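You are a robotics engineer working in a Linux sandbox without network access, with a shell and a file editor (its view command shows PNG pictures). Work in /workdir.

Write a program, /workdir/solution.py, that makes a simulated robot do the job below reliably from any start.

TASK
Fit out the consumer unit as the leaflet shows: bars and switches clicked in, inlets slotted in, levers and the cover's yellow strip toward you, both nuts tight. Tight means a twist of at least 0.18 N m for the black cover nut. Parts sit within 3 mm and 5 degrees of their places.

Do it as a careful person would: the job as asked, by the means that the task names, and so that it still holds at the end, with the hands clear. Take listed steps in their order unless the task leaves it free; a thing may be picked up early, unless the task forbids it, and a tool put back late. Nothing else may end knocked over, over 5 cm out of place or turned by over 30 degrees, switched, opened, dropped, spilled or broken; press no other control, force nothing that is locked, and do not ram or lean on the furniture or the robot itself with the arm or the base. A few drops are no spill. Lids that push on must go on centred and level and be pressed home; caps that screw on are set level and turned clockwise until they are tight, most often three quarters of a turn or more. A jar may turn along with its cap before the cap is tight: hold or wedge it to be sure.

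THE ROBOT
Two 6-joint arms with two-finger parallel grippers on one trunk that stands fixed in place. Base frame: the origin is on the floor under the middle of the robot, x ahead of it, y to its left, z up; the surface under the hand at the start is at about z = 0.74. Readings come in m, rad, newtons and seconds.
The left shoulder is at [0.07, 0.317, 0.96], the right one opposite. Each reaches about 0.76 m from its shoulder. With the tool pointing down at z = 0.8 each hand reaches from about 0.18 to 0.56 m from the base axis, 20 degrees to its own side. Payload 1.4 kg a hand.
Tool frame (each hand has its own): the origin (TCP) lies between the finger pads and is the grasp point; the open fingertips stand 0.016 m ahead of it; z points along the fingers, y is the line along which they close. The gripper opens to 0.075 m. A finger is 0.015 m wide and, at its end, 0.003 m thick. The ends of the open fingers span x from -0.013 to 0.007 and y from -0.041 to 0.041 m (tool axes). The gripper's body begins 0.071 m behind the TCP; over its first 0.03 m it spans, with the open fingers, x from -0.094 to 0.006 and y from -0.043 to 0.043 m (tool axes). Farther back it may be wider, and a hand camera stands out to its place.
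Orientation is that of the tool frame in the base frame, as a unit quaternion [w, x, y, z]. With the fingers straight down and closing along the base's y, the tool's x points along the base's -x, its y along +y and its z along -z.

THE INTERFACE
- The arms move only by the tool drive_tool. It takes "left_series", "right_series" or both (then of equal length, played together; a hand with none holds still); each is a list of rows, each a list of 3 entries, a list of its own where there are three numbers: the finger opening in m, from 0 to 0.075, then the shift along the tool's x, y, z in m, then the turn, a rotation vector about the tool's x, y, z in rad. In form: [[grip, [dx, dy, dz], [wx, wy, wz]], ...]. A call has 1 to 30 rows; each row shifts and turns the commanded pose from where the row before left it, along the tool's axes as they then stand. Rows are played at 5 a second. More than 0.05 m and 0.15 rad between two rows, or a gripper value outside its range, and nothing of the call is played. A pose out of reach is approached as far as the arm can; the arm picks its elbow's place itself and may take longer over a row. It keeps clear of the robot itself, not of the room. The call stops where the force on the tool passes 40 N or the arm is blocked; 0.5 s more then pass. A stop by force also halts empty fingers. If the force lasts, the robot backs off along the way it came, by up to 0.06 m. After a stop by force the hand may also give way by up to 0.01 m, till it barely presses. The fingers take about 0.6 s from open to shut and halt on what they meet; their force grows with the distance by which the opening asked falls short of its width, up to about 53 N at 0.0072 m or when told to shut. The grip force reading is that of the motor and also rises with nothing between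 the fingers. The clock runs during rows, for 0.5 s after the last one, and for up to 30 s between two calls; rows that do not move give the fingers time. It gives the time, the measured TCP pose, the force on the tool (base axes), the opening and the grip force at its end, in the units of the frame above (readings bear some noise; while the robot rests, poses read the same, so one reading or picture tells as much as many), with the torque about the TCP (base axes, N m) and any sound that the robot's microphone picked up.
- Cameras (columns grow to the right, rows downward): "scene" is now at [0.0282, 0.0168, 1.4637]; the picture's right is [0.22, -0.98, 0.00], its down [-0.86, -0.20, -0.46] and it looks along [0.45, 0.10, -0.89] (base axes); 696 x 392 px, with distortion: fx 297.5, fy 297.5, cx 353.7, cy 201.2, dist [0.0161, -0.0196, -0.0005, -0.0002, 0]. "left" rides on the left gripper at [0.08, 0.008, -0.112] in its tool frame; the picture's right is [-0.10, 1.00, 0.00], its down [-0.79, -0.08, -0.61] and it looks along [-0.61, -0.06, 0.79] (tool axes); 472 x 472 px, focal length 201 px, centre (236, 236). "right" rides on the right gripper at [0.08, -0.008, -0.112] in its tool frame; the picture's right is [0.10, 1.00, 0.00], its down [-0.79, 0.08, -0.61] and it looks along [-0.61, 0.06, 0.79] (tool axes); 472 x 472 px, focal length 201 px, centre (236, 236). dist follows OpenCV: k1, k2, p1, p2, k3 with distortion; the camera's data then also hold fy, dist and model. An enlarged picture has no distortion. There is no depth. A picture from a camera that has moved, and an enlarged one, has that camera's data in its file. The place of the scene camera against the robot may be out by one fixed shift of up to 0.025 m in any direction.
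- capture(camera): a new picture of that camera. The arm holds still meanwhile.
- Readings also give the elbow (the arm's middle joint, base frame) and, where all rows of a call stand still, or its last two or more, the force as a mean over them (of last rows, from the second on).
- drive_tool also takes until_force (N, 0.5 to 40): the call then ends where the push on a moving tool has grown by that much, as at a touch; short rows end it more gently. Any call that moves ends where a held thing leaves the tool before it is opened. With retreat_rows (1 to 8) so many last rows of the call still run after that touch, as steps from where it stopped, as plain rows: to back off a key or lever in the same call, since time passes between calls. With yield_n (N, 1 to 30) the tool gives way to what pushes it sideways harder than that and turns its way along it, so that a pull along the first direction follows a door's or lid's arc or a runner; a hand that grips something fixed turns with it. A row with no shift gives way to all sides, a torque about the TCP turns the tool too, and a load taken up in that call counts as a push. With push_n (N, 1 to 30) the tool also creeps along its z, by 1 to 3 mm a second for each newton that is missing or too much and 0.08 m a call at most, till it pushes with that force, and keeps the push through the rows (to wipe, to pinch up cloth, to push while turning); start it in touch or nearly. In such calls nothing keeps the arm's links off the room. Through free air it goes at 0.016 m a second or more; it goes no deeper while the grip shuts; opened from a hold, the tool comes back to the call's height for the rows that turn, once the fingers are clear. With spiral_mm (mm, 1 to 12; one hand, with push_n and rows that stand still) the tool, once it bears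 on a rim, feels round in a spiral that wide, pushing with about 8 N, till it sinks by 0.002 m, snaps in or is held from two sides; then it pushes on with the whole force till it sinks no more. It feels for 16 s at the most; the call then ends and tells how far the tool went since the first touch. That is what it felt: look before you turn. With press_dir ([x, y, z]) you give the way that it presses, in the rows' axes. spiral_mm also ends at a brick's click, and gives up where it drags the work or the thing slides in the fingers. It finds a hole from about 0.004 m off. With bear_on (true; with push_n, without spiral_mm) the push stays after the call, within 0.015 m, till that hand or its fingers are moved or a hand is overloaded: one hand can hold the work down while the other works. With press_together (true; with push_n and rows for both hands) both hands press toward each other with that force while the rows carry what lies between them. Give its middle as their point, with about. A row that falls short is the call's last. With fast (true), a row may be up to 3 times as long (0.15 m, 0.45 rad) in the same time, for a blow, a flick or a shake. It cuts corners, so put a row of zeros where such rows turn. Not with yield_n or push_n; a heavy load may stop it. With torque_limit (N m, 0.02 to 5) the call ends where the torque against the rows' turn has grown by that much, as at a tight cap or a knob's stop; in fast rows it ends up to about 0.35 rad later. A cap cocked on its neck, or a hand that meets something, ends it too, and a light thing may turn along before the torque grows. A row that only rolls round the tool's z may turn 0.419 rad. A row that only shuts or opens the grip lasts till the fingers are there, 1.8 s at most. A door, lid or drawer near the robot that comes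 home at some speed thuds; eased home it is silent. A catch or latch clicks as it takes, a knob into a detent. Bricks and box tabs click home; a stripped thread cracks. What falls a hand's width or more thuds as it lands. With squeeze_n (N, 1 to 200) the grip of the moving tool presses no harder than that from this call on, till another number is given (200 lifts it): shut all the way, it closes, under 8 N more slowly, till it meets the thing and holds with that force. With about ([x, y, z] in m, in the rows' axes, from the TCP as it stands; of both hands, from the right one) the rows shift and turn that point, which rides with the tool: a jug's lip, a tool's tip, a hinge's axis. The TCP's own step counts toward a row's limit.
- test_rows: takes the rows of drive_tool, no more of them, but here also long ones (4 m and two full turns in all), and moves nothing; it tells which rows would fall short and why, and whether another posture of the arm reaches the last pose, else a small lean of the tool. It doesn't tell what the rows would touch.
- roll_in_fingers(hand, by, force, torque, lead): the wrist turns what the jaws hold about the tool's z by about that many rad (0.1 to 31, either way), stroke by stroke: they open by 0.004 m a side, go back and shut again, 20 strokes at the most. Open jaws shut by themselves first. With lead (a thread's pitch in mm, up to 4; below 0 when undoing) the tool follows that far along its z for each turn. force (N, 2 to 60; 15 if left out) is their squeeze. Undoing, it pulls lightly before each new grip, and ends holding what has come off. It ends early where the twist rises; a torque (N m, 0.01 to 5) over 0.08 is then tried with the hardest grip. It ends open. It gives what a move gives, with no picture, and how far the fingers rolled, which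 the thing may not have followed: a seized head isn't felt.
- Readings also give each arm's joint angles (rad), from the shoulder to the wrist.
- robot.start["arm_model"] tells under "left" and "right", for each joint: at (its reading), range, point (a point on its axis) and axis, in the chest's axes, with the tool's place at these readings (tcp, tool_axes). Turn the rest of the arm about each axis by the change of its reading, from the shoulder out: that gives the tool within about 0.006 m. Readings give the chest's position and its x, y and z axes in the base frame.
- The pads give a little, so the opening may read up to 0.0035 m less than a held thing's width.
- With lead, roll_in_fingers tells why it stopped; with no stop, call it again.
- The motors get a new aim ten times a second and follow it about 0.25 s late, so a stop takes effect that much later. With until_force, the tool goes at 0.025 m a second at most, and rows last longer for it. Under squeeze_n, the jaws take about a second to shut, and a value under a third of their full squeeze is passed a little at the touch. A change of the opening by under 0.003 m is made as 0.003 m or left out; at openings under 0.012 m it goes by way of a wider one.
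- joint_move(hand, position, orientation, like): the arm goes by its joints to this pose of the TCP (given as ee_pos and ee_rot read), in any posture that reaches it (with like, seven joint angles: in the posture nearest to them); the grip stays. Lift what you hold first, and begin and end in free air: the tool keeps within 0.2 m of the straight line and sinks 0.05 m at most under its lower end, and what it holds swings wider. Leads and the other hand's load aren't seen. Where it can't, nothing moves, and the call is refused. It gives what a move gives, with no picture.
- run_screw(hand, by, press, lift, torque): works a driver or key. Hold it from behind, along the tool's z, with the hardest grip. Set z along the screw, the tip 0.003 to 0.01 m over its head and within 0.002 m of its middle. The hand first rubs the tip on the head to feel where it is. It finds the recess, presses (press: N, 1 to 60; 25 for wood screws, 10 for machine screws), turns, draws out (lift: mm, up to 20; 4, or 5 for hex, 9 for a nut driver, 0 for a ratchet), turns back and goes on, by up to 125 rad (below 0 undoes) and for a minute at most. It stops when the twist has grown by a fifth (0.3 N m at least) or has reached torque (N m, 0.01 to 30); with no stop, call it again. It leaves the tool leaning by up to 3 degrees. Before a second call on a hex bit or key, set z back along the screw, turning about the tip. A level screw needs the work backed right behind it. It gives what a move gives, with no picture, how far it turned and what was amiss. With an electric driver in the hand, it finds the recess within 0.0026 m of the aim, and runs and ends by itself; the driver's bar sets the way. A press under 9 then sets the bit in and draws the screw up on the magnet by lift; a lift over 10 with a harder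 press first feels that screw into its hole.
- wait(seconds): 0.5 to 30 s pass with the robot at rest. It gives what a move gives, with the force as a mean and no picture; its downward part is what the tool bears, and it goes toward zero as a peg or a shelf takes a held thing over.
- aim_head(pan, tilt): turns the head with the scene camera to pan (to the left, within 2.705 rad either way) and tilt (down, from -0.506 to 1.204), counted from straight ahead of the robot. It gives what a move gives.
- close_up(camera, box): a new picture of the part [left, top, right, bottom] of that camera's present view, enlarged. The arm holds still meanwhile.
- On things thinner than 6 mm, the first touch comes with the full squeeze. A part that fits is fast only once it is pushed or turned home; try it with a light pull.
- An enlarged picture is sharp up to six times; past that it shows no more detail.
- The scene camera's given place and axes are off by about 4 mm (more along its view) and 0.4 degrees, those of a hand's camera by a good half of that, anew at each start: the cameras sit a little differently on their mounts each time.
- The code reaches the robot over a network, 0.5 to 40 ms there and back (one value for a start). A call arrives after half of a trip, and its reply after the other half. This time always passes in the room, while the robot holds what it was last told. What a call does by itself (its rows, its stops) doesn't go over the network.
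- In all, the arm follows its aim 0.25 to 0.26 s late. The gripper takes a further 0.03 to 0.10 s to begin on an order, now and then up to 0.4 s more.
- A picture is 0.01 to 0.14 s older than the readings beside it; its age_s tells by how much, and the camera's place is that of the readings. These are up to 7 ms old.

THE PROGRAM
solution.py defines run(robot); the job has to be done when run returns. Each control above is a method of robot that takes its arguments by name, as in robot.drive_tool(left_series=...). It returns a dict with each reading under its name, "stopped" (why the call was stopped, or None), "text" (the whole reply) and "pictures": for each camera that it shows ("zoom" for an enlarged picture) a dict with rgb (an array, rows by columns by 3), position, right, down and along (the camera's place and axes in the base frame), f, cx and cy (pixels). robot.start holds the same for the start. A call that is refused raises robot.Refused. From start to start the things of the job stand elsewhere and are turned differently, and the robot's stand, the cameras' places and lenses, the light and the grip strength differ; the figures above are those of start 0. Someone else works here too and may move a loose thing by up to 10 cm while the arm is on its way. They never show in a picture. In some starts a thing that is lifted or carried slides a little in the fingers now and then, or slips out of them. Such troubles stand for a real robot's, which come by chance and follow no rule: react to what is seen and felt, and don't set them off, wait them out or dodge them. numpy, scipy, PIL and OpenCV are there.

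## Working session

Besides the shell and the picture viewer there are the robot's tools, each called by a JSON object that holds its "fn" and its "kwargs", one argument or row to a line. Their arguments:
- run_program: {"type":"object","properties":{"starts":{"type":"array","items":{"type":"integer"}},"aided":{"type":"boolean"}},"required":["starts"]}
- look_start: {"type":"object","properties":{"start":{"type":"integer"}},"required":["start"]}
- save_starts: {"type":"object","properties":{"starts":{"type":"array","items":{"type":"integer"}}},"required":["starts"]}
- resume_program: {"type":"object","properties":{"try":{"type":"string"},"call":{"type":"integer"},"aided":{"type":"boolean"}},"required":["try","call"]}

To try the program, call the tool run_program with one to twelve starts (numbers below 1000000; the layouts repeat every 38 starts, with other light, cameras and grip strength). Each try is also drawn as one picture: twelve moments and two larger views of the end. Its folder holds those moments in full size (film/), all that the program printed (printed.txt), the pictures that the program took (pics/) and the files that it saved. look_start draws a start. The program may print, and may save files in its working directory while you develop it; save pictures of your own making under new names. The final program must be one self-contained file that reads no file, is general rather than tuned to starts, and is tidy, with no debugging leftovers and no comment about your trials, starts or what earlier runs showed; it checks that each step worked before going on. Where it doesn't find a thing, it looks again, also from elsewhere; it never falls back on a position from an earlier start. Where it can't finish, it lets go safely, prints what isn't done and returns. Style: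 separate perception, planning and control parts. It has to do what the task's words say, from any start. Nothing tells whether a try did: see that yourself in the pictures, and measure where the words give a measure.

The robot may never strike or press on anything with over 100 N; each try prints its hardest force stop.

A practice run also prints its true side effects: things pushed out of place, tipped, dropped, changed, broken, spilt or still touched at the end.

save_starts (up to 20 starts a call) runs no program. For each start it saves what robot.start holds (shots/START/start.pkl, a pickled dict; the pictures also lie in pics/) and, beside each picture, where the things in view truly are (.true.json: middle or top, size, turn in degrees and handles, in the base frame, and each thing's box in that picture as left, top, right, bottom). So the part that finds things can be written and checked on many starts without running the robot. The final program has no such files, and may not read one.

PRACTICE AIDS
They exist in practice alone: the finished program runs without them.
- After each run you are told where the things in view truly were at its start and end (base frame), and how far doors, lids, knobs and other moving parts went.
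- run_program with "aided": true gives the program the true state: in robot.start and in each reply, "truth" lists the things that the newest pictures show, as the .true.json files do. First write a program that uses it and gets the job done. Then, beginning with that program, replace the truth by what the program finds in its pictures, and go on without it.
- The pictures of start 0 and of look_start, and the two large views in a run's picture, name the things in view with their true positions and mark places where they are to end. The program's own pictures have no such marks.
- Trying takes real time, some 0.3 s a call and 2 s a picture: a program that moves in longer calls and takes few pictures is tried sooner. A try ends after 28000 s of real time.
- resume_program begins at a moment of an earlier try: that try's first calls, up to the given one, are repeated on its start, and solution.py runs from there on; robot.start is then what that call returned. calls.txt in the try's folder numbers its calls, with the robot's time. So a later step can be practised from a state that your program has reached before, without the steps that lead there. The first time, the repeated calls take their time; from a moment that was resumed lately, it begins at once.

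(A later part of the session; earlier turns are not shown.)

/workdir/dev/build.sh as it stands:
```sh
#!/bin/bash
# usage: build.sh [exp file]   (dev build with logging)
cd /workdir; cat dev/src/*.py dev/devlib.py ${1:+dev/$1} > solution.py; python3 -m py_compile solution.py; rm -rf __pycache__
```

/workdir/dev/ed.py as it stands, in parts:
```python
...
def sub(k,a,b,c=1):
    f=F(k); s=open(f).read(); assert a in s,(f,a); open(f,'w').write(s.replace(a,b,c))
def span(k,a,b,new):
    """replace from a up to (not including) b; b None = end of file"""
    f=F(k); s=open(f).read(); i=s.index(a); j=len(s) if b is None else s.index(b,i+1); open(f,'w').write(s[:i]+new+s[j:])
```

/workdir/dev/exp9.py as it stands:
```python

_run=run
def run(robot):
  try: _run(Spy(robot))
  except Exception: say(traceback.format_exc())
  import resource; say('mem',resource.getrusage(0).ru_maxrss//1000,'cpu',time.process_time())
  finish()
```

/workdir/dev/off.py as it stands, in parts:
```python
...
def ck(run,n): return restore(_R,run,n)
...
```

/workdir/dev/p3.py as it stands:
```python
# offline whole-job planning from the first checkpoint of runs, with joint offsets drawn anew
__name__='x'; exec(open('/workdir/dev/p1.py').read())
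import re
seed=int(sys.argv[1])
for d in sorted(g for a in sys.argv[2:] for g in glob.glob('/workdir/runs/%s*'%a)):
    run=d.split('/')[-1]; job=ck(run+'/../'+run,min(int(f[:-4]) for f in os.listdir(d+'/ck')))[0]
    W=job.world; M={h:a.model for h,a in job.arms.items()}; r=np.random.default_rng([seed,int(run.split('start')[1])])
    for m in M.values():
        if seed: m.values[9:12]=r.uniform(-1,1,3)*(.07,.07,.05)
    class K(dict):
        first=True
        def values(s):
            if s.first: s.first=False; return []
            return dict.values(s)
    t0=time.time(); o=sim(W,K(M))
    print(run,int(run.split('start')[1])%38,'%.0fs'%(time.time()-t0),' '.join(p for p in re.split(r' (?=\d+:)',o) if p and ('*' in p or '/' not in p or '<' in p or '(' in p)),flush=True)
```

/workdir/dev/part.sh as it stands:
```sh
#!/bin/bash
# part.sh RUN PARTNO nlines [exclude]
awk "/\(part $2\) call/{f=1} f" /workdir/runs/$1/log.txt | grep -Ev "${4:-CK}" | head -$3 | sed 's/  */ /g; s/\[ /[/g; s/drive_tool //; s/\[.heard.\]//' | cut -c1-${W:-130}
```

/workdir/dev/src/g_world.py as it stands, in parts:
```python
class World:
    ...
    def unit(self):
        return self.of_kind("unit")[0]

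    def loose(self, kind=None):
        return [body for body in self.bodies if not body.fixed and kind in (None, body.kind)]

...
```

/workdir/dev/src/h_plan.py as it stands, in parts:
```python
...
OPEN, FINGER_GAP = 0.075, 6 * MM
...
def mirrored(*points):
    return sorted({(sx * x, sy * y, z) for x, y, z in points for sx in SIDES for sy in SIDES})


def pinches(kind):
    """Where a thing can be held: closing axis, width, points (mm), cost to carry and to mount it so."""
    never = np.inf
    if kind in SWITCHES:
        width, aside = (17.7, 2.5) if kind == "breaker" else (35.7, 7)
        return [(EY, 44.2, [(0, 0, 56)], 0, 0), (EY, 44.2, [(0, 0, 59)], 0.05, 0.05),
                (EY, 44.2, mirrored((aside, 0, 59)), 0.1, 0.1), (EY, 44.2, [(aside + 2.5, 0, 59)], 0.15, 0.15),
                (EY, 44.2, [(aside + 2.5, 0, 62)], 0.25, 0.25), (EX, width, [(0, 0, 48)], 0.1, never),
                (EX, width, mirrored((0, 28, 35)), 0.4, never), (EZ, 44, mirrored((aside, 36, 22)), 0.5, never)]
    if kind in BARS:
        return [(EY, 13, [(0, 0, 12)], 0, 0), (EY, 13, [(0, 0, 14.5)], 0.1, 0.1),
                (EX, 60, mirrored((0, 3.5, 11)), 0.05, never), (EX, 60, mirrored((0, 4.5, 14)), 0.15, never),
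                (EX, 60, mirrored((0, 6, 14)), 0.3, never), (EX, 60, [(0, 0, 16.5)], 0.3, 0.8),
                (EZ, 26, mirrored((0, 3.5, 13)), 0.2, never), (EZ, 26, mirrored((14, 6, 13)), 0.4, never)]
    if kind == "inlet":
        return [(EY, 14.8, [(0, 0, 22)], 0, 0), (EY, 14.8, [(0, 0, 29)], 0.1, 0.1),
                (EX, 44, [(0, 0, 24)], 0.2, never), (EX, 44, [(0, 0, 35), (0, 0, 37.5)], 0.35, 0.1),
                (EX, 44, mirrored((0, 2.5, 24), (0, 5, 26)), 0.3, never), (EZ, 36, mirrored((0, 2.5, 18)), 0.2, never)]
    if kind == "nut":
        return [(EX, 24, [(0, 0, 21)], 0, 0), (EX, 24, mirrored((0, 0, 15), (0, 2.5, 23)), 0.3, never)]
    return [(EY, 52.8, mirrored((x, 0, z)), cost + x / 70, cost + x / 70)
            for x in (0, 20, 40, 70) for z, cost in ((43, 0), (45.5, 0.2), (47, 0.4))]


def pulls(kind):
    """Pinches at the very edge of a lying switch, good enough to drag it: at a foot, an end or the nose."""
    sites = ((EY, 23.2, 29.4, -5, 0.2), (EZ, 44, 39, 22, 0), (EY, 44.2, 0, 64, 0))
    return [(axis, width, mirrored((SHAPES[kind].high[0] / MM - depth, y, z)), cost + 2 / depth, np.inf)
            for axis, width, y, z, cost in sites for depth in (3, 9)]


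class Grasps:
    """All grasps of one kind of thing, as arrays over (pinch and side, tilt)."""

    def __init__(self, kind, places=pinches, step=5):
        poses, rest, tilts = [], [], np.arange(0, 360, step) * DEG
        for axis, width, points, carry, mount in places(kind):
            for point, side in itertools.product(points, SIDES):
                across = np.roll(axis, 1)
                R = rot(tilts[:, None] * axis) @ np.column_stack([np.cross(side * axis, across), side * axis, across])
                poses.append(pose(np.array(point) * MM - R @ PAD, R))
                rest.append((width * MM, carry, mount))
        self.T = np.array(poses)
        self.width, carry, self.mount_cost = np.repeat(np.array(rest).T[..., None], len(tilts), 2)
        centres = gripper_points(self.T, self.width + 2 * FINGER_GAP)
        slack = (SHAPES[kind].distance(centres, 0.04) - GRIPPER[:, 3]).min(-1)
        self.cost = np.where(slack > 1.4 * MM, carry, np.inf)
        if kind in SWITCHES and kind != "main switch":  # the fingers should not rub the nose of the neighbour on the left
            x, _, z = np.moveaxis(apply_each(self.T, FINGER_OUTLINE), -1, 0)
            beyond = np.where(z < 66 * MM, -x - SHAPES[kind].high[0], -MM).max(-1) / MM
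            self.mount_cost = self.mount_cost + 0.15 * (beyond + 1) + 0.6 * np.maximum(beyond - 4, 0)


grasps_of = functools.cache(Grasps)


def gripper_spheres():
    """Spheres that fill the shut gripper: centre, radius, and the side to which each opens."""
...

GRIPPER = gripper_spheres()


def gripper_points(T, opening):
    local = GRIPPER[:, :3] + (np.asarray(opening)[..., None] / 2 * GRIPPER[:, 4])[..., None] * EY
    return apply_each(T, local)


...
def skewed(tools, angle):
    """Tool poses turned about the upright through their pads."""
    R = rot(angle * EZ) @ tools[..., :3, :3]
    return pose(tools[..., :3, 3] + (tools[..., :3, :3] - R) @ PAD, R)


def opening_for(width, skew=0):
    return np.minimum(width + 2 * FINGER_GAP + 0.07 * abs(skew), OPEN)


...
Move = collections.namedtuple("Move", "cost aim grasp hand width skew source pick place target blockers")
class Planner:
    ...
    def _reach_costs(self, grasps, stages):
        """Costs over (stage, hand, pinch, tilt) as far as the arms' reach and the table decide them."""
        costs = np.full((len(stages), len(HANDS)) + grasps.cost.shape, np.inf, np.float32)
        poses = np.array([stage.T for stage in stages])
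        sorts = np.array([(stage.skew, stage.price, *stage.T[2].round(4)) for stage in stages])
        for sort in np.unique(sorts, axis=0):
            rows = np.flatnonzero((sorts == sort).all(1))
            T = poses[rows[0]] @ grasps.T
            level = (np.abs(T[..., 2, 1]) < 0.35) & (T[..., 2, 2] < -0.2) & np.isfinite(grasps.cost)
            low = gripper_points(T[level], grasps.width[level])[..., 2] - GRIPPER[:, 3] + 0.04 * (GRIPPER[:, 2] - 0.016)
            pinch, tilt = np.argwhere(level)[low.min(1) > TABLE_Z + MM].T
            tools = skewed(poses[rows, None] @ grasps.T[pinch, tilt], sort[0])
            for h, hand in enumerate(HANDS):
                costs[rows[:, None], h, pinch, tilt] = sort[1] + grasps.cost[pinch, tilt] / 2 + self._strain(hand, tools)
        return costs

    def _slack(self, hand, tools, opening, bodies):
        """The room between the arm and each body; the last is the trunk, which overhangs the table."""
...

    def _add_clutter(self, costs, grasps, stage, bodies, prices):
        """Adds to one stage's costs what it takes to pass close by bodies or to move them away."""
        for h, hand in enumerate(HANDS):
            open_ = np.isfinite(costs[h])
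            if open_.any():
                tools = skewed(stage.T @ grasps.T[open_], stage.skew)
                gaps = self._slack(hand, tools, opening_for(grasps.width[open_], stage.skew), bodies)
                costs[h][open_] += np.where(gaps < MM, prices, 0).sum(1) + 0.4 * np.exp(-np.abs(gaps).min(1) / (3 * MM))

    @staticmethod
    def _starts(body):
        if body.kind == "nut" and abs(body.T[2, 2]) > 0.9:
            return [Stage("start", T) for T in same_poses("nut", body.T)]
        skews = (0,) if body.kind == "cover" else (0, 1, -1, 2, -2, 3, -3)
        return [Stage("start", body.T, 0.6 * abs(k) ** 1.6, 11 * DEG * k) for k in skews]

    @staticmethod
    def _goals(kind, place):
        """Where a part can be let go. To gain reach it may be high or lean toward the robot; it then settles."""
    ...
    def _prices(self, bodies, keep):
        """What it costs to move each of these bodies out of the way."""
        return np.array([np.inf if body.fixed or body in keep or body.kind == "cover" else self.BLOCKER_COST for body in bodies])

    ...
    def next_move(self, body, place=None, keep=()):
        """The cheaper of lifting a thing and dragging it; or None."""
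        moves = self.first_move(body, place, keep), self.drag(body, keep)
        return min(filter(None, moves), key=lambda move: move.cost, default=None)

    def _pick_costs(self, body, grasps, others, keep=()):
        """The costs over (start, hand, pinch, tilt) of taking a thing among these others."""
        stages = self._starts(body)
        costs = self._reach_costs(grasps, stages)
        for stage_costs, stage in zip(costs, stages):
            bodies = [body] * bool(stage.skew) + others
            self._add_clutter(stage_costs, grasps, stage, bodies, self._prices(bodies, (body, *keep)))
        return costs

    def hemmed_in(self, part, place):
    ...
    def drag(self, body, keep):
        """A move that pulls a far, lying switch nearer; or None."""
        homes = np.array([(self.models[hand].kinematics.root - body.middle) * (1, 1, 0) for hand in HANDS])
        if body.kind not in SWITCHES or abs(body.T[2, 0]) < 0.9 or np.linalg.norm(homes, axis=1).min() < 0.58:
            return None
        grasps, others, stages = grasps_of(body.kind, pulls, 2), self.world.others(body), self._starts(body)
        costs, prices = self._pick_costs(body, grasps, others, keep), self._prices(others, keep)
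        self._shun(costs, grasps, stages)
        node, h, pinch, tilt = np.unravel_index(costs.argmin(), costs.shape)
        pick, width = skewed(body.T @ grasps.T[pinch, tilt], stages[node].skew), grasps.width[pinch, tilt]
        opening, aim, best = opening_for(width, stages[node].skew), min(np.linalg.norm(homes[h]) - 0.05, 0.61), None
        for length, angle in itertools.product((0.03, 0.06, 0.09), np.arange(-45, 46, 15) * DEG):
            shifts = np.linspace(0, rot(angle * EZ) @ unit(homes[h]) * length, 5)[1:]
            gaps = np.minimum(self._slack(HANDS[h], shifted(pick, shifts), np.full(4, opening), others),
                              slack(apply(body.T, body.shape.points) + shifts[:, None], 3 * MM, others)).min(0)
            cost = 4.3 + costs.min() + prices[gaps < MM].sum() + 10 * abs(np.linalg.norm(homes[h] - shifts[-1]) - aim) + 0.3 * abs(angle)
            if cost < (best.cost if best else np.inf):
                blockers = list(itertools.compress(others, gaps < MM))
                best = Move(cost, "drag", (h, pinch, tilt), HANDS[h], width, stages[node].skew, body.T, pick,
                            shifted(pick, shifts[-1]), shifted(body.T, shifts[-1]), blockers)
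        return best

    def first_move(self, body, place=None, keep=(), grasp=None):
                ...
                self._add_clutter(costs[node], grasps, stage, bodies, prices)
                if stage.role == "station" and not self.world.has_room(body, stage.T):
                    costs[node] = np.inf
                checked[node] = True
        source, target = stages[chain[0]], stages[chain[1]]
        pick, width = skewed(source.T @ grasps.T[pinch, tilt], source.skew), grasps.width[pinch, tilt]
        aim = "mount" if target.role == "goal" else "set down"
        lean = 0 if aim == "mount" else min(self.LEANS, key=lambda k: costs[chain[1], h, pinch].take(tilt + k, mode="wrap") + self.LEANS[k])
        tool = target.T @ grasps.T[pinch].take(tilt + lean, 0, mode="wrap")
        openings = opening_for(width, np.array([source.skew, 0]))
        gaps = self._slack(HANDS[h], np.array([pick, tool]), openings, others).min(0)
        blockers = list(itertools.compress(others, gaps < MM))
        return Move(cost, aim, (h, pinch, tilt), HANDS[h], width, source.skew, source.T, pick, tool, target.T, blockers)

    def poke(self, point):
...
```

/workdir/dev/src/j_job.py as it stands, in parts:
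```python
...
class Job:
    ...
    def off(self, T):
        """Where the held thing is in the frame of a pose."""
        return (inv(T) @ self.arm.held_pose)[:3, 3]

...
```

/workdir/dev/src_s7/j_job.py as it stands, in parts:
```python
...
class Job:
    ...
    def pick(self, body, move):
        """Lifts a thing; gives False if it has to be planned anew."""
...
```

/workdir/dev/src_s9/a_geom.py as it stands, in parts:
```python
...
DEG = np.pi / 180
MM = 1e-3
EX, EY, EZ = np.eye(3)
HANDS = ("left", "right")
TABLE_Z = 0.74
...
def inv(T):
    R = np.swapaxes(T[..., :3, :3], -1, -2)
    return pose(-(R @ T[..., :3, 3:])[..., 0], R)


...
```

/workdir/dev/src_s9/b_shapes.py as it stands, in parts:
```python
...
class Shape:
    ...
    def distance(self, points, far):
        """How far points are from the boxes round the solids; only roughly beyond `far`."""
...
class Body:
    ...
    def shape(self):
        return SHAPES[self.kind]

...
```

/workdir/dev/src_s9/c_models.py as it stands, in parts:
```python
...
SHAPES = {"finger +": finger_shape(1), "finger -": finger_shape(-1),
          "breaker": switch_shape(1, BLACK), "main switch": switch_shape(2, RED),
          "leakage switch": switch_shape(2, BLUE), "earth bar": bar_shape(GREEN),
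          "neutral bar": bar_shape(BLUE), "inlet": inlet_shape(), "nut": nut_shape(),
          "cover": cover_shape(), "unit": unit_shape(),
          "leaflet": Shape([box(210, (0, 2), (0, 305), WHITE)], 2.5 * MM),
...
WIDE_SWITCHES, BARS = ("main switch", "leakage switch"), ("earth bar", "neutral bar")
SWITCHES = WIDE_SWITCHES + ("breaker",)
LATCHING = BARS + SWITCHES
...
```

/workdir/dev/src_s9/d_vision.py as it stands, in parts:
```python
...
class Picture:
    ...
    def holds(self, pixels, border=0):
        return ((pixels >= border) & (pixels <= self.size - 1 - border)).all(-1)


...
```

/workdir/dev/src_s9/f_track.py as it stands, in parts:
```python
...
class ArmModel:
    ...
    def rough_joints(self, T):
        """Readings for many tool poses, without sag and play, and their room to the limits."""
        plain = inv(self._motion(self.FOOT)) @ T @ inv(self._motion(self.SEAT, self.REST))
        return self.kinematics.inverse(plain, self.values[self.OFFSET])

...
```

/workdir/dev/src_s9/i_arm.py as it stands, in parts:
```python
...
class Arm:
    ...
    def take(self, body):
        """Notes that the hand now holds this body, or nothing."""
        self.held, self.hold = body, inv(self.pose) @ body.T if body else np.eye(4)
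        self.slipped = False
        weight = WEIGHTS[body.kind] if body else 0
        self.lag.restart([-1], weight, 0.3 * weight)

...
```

```bash
cd /workdir/dev; cp -r src src_s10; cat ed.py; cat > /tmp/e.py <<'EOF'
exec(open('/workdir/dev/ed.py').read())
sub('h','''(EY, 44.2, [(aside + 2.5, 0, 62)], 0.25, 0.25), (EX, width, [(0, 0, 48)], 0.1, never),
                (EX, width, mirrored((0, 28, 35)), 0.4, never), (EZ, 44, mirrored((aside, 36, 22)), 0.5, never)]''',
'''(EY, 44.2, [(aside + 2.5, 0, 62)], 0.25, 0.25), (EY, 44.2, mirrored((width / 2 - 2, 0, 59)), 0.7, never),
                (EX, width, [(0, 0, 48)], 0.1, never), (EX, width, mirrored((0, 28, 35)), 0.4, never),
                (EZ, 44, mirrored((aside, 36, 22)), 0.5, never)]''')
span('h','def pulls(kind):','class Grasps:','''def pulls(kind):
    """Pinches at the very edge of a lying bar or switch, good enough to drag it: at its foot, an end or its top."""
    if kind in BARS:
        sites = ((EX, 60, (0, 5.5, -2)), (EX, 56, (0, 4, 26)), (EZ, 25, (28, 5, 12.5)))
        return [(axis, width, mirrored(point), 0.5, np.inf) for axis, width, point in sites]
    sites = ((EY, 23.2, 29.4, -5, 0.2), (EZ, 44, 39, 22, 0), (EY, 44.2, 0, 64, 0))
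    return [(axis, width, mirrored((SHAPES[kind].high[0] / MM - depth, y, z)), cost + 2 / depth, np.inf)
            for axis, width, y, z, cost in sites for depth in (3, 9)]


''')
sub('h','''        self.T = np.array(poses)
        self.width, carry, self.mount_cost = np.repeat(np.array(rest).T[..., None], len(tilts), 2)
        centres = gripper_points(self.T, self.width + 2 * FINGER_GAP)
        slack = (SHAPES[kind].distance(centres, 0.04) - GRIPPER[:, 3]).min(-1)
        self.cost = np.where(slack > 1.4 * MM, carry, np.inf)
''','''        self.T, self.shape = np.array(poses), SHAPES[kind]
        self.width, carry, self.mount_cost = np.repeat(np.array(rest).T[..., None], len(tilts), 2)
        self.cost = np.where(self.fit_round(self.T, opening_for(self.width)), carry, np.inf)
''')
sub('h','''np.maximum(beyond - 4, 0)
''','''np.maximum(beyond - 4, 0)

    def fit_round(self, tools, opening):
        """Whether the open gripper keeps clear of the thing, at these poses in the thing's frame."""
        return (self.shape.distance(gripper_points(tools, opening), 0.04) - GRIPPER[:, 3]).min(-1) > 1.4 * MM
''')
sub('h','''as far as the arms' reach and the table decide them''','''as far as the arms' reach, the table and the thing decide them''')
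sub('h','''            T = poses[rows[0]] @ grasps.T
''','''            T = skewed(poses[rows[0]] @ grasps.T, sort[0])
''')
sub('h','''            pinch, tilt = np.argwhere(level)[low.min(1) > TABLE_Z + MM].T
''','''            clear = grasps.fit_round(inv(poses[rows[0]]) @ T[level], opening_for(grasps.width[level], sort[0])) if sort[0] else True
            pinch, tilt = np.argwhere(level)[clear & (low.min(1) > TABLE_Z + MM)].T
''')
span('h','    def _add_clutter(','    @staticmethod\n    def _starts','''    def _grasp_slack(self, hand, stage, grasps, widths, bodies):
        """The same for grasps at a stage; where a thing is taken, nothing may be caught between the fingers either."""
        tools, opening = skewed(stage.T @ grasps, stage.skew), opening_for(widths, stage.skew)
        gaps = self._slack(hand, tools, opening, bodies)
        for narrower in (widths + 2 * MM, (widths + opening) / 2) * (stage.role == "start"):
            gaps = np.minimum(gaps, slack(gripper_points(tools, narrower)[:, TIPS], GRIPPER[TIPS, 3], bodies, 0.012))
        return gaps

    def _add_clutter(self, costs, grasps, stage, bodies, prices):
        """Adds to one stage's costs what it takes to pass close by bodies or to move them away."""
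        for h, hand in enumerate(HANDS):
            open_ = np.isfinite(costs[h])
            if open_.any():
                gaps = self._grasp_slack(hand, stage, grasps.T[open_], grasps.width[open_], bodies)
                costs[h][open_] += np.where(gaps < MM, prices, 0).sum(1) + 0.4 * np.exp(-np.abs(gaps).min(1) / (3 * MM))

''')
sub('h','''GRIPPER = gripper_spheres()
''','''GRIPPER = gripper_spheres()
TIPS = GRIPPER[:, 2] > -0.02
''')
sub('h','''            bodies = [body] * bool(stage.skew) + others
            self._add_clutter(stage_costs, grasps, stage, bodies, self._prices(bodies, (body, *keep)))
''','''            self._add_clutter(stage_costs, grasps, stage, others, self._prices(others, keep))
''')
sub('h','''                bodies = [body] * bool(stage.skew) + others
                prices = self._prices(bodies, bodies if stage.role == "station" else (body, *keep))
                self._add_clutter(costs[node], grasps, stage, bodies, prices)
''','''                self._add_clutter(costs[node], grasps, stage, others, self._prices(others, others if stage.role == "station" else keep))
''')
sub('h','''        tool = target.T @ grasps.T[pinch].take(tilt + lean, 0, mode="wrap")
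        openings = opening_for(width, np.array([source.skew, 0]))
        gaps = self._slack(HANDS[h], np.array([pick, tool]), openings, others).min(0)
        blockers = list(itertools.compress(others, gaps < MM))
        return Move(cost, aim, (h, pinch, tilt), HANDS[h], width, source.skew, source.T, pick, tool, target.T, blockers)
''','''        holds = grasps.T[pinch].take([[tilt], [tilt + lean]], 0, mode="wrap")
        gaps = [self._grasp_slack(HANDS[h], stage, hold, width[None], others)[0] for stage, hold in zip((source, target), holds)]
        blockers = list(itertools.compress(others, np.min(gaps, 0) < MM))
        return Move(cost, aim, (h, pinch, tilt), HANDS[h], width, source.skew, source.T, pick, target.T @ holds[1, 0], target.T, blockers)
''')
sub('h','''a far, lying switch nearer''','''a far, lying bar or switch nearer''')
sub('h','''if body.kind not in SWITCHES or abs(body.T[2, 0]) < 0.9 or np''','''lying = abs(body.T[2, int(body.kind in BARS)]) > 0.9
        if body.kind not in LATCHING or not lying or np''')
EOF
python3 /tmp/e.py; cat > /tmp/a.py <<'EOF'
exec(open('/workdir/dev/off.py').read())
for run,n in (('042_start59',527),('042_start59',548),('042_start59',596),('042_start58',89),('042_start58',43)):
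    job,step=ck(run,n)[:2]; P=job.planner; W=job.world; b=W.loose(step.kind)[0]; t=time.time()
    m=P.next_move(b,W.unit.T@step.place)
    print(run,n,m and (m.cost,m.aim,m.grasp,m.width,m.skew/DEG,np.arccos(-m.pick[2,2])/DEG,[x.kind for x in m.blockers],(m.target-m.source)[:3,3]/MM),time.time()-t)
EOF
python3 /tmp/a.py | sed 's/np.[a-z0-9]*//g' | cut -c1-250
```

```text
import glob
def F(k): return glob.glob('/workdir/dev/src/%s_*.py'%k)[0]
def sub(k,a,b,c=1):
    f=F(k); s=open(f).read(); assert a in s,(f,a); open(f,'w').write(s.replace(a,b,c))
def span(k,a,b,new):
    """replace from a up to (not including) b; b None = end of file"""
    f=F(k); s=open(f).read(); i=s.index(a); j=len(s) if b is None else s.index(b,i+1); open(f,'w').write(s[:i]+new+s[j:])
042_start59 527 ((3.447777), 'set down', ((0), (15), (45)), (0.0442), 0.0, (45.00000000000002), [], array([-342.1,  -48.8,  -17.9])) 2.365002155303955
042_start59 548 ((3.3038392), 'set down', ((0), (15), (43)), (0.0442), 0.0, (54.99999999999999), [], array([-342.1, -123.8,  -17.9])) 1.5599749088287354
042_start59 596 ((3.7949219), 'set down', ((0), (15), (47)), (0.0442), 0.0, (35.00000000000002), [], array([-334.4,  -42.0,  -17.9])) 1.7428615093231201
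042_start58 89 None 1.2411189079284668
042_start58 43 ((4.6848397), 'set down', ((0), (14), (43)), (0.06), 0.0, (35.0), [], array([-242.9,   24.5,    0.0])) 1.1713862419128418
```

```bash
cd /workdir/dev; cat > /tmp/a.py <<'EOF'
exec(open('/workdir/dev/off.py').read())
job,step=ck('042_start58',89)[:2]; P=job.planner; W=job.world; b=W.loose(step.kind)[0]; m=P.models['left']
g=grasps_of(b.kind,pulls,2); T=b.T@g.T
ok=(np.abs(T[...,2,1])<.35)&(T[...,2,2]<-.2)&np.isfinite(g.cost)
q,room=m.rough_joints(T[ok]); low=(gripper_points(T[ok],g.width[ok])[...,2]-GRIPPER[:,3]+0.04*(GRIPPER[:,2]-.016)); 
for i,r,l,t in zip(np.argwhere(ok),room,low,T[ok]):
    if r>0 and l.min()>TABLE_Z-.012: print(i,'tilt %.0f room %.2f low %.1f'%(np.arccos(-t[2,2])/DEG,r,(l.min()-TABLE_Z)/MM),GRIPPER[l.argmin()]/MM)
EOF
python3 /tmp/a.py; grep -n "def rough_joints" -A22 src/a_geom.py; grep -n "def inverse" -A32 src/a_geom.py
```

```text
[  4 115] tilt 50 room 0.07 low -7.9 [    5.1    -1.4    14.6     1.4 -1000.0]
[  4 116] tilt 52 room 0.17 low -9.5 [  88.0    0.0 -123.0   17.0    0.0]
[  6 115] tilt 50 room 0.08 low 0.1 [    5.1    -1.4    14.6     1.4 -1000.0]
[  6 116] tilt 52 room 0.18 low -1.5 [  88.0    0.0 -123.0   17.0    0.0]
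[  6 117] tilt 54 room 0.23 low -7.1 [  88.0    0.0 -123.0   17.0    0.0]
159:    def inverse(self, T, offsets=0.0):
160-        """Joint angles, less offsets, for tool poses, and how far (rad) they keep from the nearest limit."""
161-        R = T[..., :3, :3]
162-        wrist = T[..., :3, 3] + R @ self.WRIST_IN_TOOL - self.root
163-        swing = np.arctan2(wrist[..., 1], wrist[..., 0])
164-        zero = np.zeros_like(swing)
165-        out = np.stack([np.cos(swing), np.sin(swing), zero], -1)
166-        side = np.stack([-np.sin(swing), np.cos(swing), zero], -1)
167-        z = R[..., 2]
168-        pitch = np.arctan2(-z[..., 2], (z * out).sum(-1))
169-        yaw = np.arcsin(np.clip((z * side).sum(-1), -1, 1))
170-        down = -(out * np.sin(pitch)[..., None] + EZ * np.cos(pitch)[..., None])
171-        roll = np.arctan2(-(R[..., 1] * down).sum(-1), (R[..., 0] * down).sum(-1))
172-        r = np.hypot(wrist[..., 0], wrist[..., 1]) - self.SHOULDER_OUT - self.WRIST * np.cos(pitch)
173-        h = wrist[..., 2] + self.WRIST * np.sin(pitch)
174-        fore = np.hypot(self.FORE, self.FORE_UP)
175-        cosine = (r * r + h * h - self.UPPER ** 2 - fore ** 2) / (2 * self.UPPER * fore)
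176-        bend = np.arccos(np.clip(cosine, -1, 1))
177-        shoulder = np.arctan2(r, h) - np.arctan2(fore * np.sin(bend), self.UPPER + fore * np.cos(bend))
178-        elbow = bend - np.pi / 2 + np.arctan2(self.FORE_UP, self.FORE)
179-        q = np.stack([swing, shoulder, elbow, wrap(pitch - shoulder - elbow), yaw, roll], -1) - offsets
180-        room = np.minimum(np.minimum(q - self.low, self.high - q).min(-1), bend / 2)
181-        return q, np.where(np.abs(cosine) <= 1, room, np.minimum(room, 1 - np.abs(cosine)))
```

```bash
cd /workdir/dev; cat > /tmp/e.py <<'EOF'
exec(open('/workdir/dev/ed.py').read())
sub('h','((EX, 60, (0, 5.5, -2)), (EX, 56, (0, 4, 26)), (EZ, 25, (28, 5, 12.5)))','((EX, 60, (0, 7, -2)), (EX, 56, (0, 7, 25)), (EZ, 25, (27, 7, 12.5)))')
EOF
python3 /tmp/e.py; cat > /tmp/a.py <<'EOF'
exec(open('/workdir/dev/off.py').read())
for run,n in (('042_start58',89),):
    job,step=ck(run,n)[:2]; P=job.planner; W=job.world; b=W.loose(step.kind)[0]; t=time.time()
    for _ in range(3):
        m=P.next_move(b,W.unit.T@step.place); b.T=m.target
        print(run,n,m and (m.cost,m.aim,m.grasp,m.width,m.skew/DEG,np.arccos(-m.pick[2,2])/DEG,[x.kind for x in m.blockers],(m.target-m.source)[:3,3]/MM),time.time()-t)
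EOF
python3 /tmp/a.py | sed 's/np.[a-z0-9]*//g' | cut -c1-250; cat res.sh; cat exp22.py; (timeout 570 python3 p3.py 0 042_start5 042_start6 042_start8 041_start112 041_start43 > /tmp/p3a.txt 2>&1 &  timeout 570 python3 p3.py 0 040_ 041_start5 > /tmp/p3b.txt 2>&1; wait); cat /tmp/p3a.txt /tmp/p3b.txt
```

```text
042_start58 89 ((8.161619373091355), 'drag', ((0), (6), (116)), (0.056), 0.0, (52.00000000000002), ['leakage switch'], array([-87.0, -23.0,   0.0])) 1.3657810688018799
042_start58 89 ((4.64181), 'set down', ((0), (14), (43)), (0.06), 0.0, (34.99999999999998), [], array([-234.0,   -2.9,    0.0])) 2.5940937995910645
042_start58 89 ((2.9100175), 'set down', ((0), (11), (43)), (0.06), 0.0, (34.99999999999995), [], array([-38.4,  85.0,  -6.5])) 3.2412281036376953
#!/bin/bash
# res.sh RUN CALL [COUNT]: build a resume program
cd /workdir/dev; sed "s/RUN/'$1'/; s/CALL/$2/; s/COUNT/${3:-19}/" exp21.py > /workdir/dev/_e.py; ./build.sh _e.py

def run(robot):
  S=int(''.join(itertools.takewhile(str.isdigit,os.getcwd().split('start')[-1])))
  run_,call,count=TABLE[S]
  job,step=restore(robot,run_,call)[:2]
  try:
    for st in job.steps[[s.name for s in job.steps].index(step.name):][:count]:
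        job.do(st)
    job.use(None)
  except Exception: say(traceback.format_exc())
  finish()
041_start112 36 100s 8:llr(le)L10/1.2
041_start43 5 95s 
042_start54 16 90s 
042_start55 17 77s 
042_start58 20 57s 
042_start59 21 62s 8:<11>llL15/1.3
042_start61 23 50s 3:<11>lrR5/1.2 8:<11>L15/2.3
040_start116 2 73s 1:<11>lL5/1.2
040_start170 18 67s 13:<11>lR27^11/3.0
040_start60 22 94s 1:l(br)llL0/1.2
040_start62 24 122s 3:<11>lR5/1.2
040_start74 36 79s 8:llr(le)L10/1.2
040_start84 8 64s 8:<11>llR15/1.4 13:l(br)llR10/1.1
```

```bash
cd /workdir/dev; W=170 ./part.sh 042_start63 5 75 'CK|look'
```

```text
 535 inlet (part 5) call 261 inlet [340.4 -265.5 758.0] right 1.40 final tilt 25 14.80 skew 0 lean 0
 536 !! 262 left hand out of reach, approached as far as the arm can: row 1 (row 1: the arm can't take that pose from this posture; short by 0.013 m and 0.017 rad) ['left
 536 TROUBLE the left arm fell short: out of reach
 557 found [] #70
 558 inlet (part 5) call 278 inlet [340.4 -265.5 758.0] right 1.40 final tilt 25 14.80 skew 0 lean 0
 570 at [-1.8 0.3 0.2 0.4 -0.0 0.3]
 577 refit 0.59 0.70 False [3.2 -0.1 -1.4 -0.4 -0.8 -0.3]
 577 hold [-1.3 0.1 -0.3 -0.1 -0.4 -0.3] 13.20 w 0.20
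 591 refit 0.58 0.79 False [3.2 0.2 -1.4 0.4 -0.7 -0.7]
 599 hover [-1.5 -0.2 -4.1 0.2 0.0 -0.0]
 601 hover [-0.2 -0.1 -0.8 0.2 0.1 0.0]
 610 seen [0.5 -4.0 21.1 -0.5 -0.5 -0.9] bend 0.61
 618 hover [1.8 -1.9 0.9 -0.4 0.0 0.3]
 620 hover [-0.0 0.2 -0.7 0.1 -0.0 -0.1]
 627 seen [0.4 -3.5 21.4 -1.5 -0.5 0.6] bend 0.62
 635 hover [0.1 -3.5 -0.5 -0.1 0.0 0.1]
 638 hover [-2.8 1.0 -4.6 0.4 0.2 -0.3]
 640 hover [0.5 -0.4 2.1 -0.1 -0.1 0.0]
 647 seen [1.4 -2.6 21.3 -1.3 -0.4 0.8] bend 0.60
 655 hover [0.5 -1.6 2.2 0.0 0.2 0.2]
 656 hover [-0.0 1.3 -0.5 0.3 -0.2 0.2]
 658 hover [1.3 -2.2 -0.2 -0.4 -0.4 0.2]
 665 seen [2.2 -2.4 21.3 -1.3 -0.5 0.2] bend 0.64
 673 hover [1.5 -1.6 -0.8 -0.2 0.1 0.1]
 674 hover [0.9 -1.2 1.9 -0.2 -0.0 -0.0]
 676 hover [-0.2 0.8 -2.2 -0.0 -0.2 0.1]
 683 seen [-1.7 -0.2 21.4 -1.3 -0.7 0.6] bend 0.68
 691 hover [-0.9 1.6 -5.0 0.1 0.1 0.0]
 692 hover [1.0 -0.4 1.6 -0.1 -0.2 0.0]
 700 seen [0.1 -2.0 21.4 -1.5 -0.3 0.3] bend 0.63
 703 TROUBLE the inlet does not go into its place
 722 down [1.4 1.0 0.0 0.2 0.0 0.1] w 0.23
 726 rests (0.88,114)
 742 found [] #90
 743 inlet (part 5) call 356 inlet [330.3 33.5 758.0] right 1.51 final tilt 25 14.80 skew 0 lean 0
 756 at [-0.3 0.5 0.7 -0.1 0.2 -0.1]
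 761 hold [0.5 0.2 -0.9 -0.2 -0.4 -0.4] 12.90 w 0.21
 780 hover [-0.1 -0.3 0.1 0.2 -0.1 -0.2]
 787 refit 0.60 0.65 False [-0.2 -0.3 -1.7 -0.4 -0.4 -0.1]
 787 seen [3.1 -4.2 22.4 -0.7 -0.4 -0.0] bend 0.99
 793 hover [-0.8 1.0 -3.1 0.3 0.1 -0.2]
 801 seen [0.0 -0.8 18.4 -0.8 -0.9 -0.1] bend 1.03
 804 seat [1.3 -1.2 1.9 -0.6 -0.3 0.3]
 807 sits 0.43 0.40
 807 inlet (part 6) call 384 inlet [340.8 -26.6 758.0] right 1.23 final tilt 20 14.80 skew 0 lean 0
 819 at [-0.5 0.3 -1.4 0.3 -0.3 0.3]
 825 hold [0.3 0.0 1.1 -0.1 -0.2 -0.3] 13.20 w 0.19
 833 refit 0.59 0.60 False [1.2 0.1 -0.7 -0.1 -0.2 -0.0]
 838 refit 0.54 0.53 False [0.8 0.1 -0.4 0.1 -0.2 -0.0]
 843 hover [-0.4 2.6 -0.2 0.2 0.1 0.1]
 846 hover [-1.8 0.5 0.4 -0.2 0.0 -0.2]
 848 hover [0.4 -0.9 2.5 -0.2 -0.2 0.1]
 858 refit 0.58 0.67 False [2.3 0.0 -0.6 0.0 -1.3 -0.3]
 858 seen [2.9 -1.5 23.1 -0.2 -0.7 0.5] bend 0.79
 862 refit 0.56 0.66 False [2.0 0.1 -1.0 0.2 -0.4 -0.3]
 867 hover [-0.2 -1.6 1.2 -0.1 0.1 0.1]
 869 hover [0.7 -1.6 3.2 -0.3 -0.2 0.1]
 872 hover [-0.7 -0.8 1.0 -0.1 0.3 -0.1]
 879 seen [2.8 -0.9 23.2 -0.4 -0.7 0.2] bend 0.81
 882 refit 0.56 0.66 False [2.1 -0.0 -1.0 -0.1 -0.5 -0.4]
 889 hover [-0.5 1.4 -2.8 0.0 0.4 0.1]
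 891 hover [-0.2 1.5 0.1 0.1 0.0 0.0]
 893 hover [-0.8 0.0 0.6 0.1 0.1 0.0]
 902 refit 0.60 0.64 False [0.5 0.1 -0.3 0.3 -0.1 -0.0]
 902 seen [-0.7 -0.1 14.9 -0.7 0.0 -0.2] bend 0.82
 904 seat [-0.2 0.4 -1.2 0.3 0.2 0.1]
 908 sits 0.65 0.49
 909 inlet (part 7) call 421 inlet [288.7 -89.7 758.0] right 1.14 final tilt 10 14.80 skew 0 lean 0
 918 at [0.3 -0.3 0.3 -0.0 0.2 0.1]
 924 hold [-0.6 -0.2 -1.0 -0.2 -1.0 0.2] 13.20 w 0.21
 942 hover [1.2 -0.8 -2.0 0.1 -0.1 0.1]
 944 hover [0.4 -1.5 1.3 -0.0 -0.0 -0.2]
 946 hover [0.2 -0.2 0.0 -0.1 -0.0 0.1]
 954 seen [-0.4 0.3 15.5 -0.2 -0.4 -0.2] bend 1.09
 957 seat [0.1 -0.2 -0.6 -0.1 0.0 0.2]
```

```bash
cd /workdir/dev; ./build.sh exp9.py; python3 final.py /tmp/final.py
```

```text
used once: ['run']
undefined: []
attrs never read: []
2531 lines; over 130: 12
```

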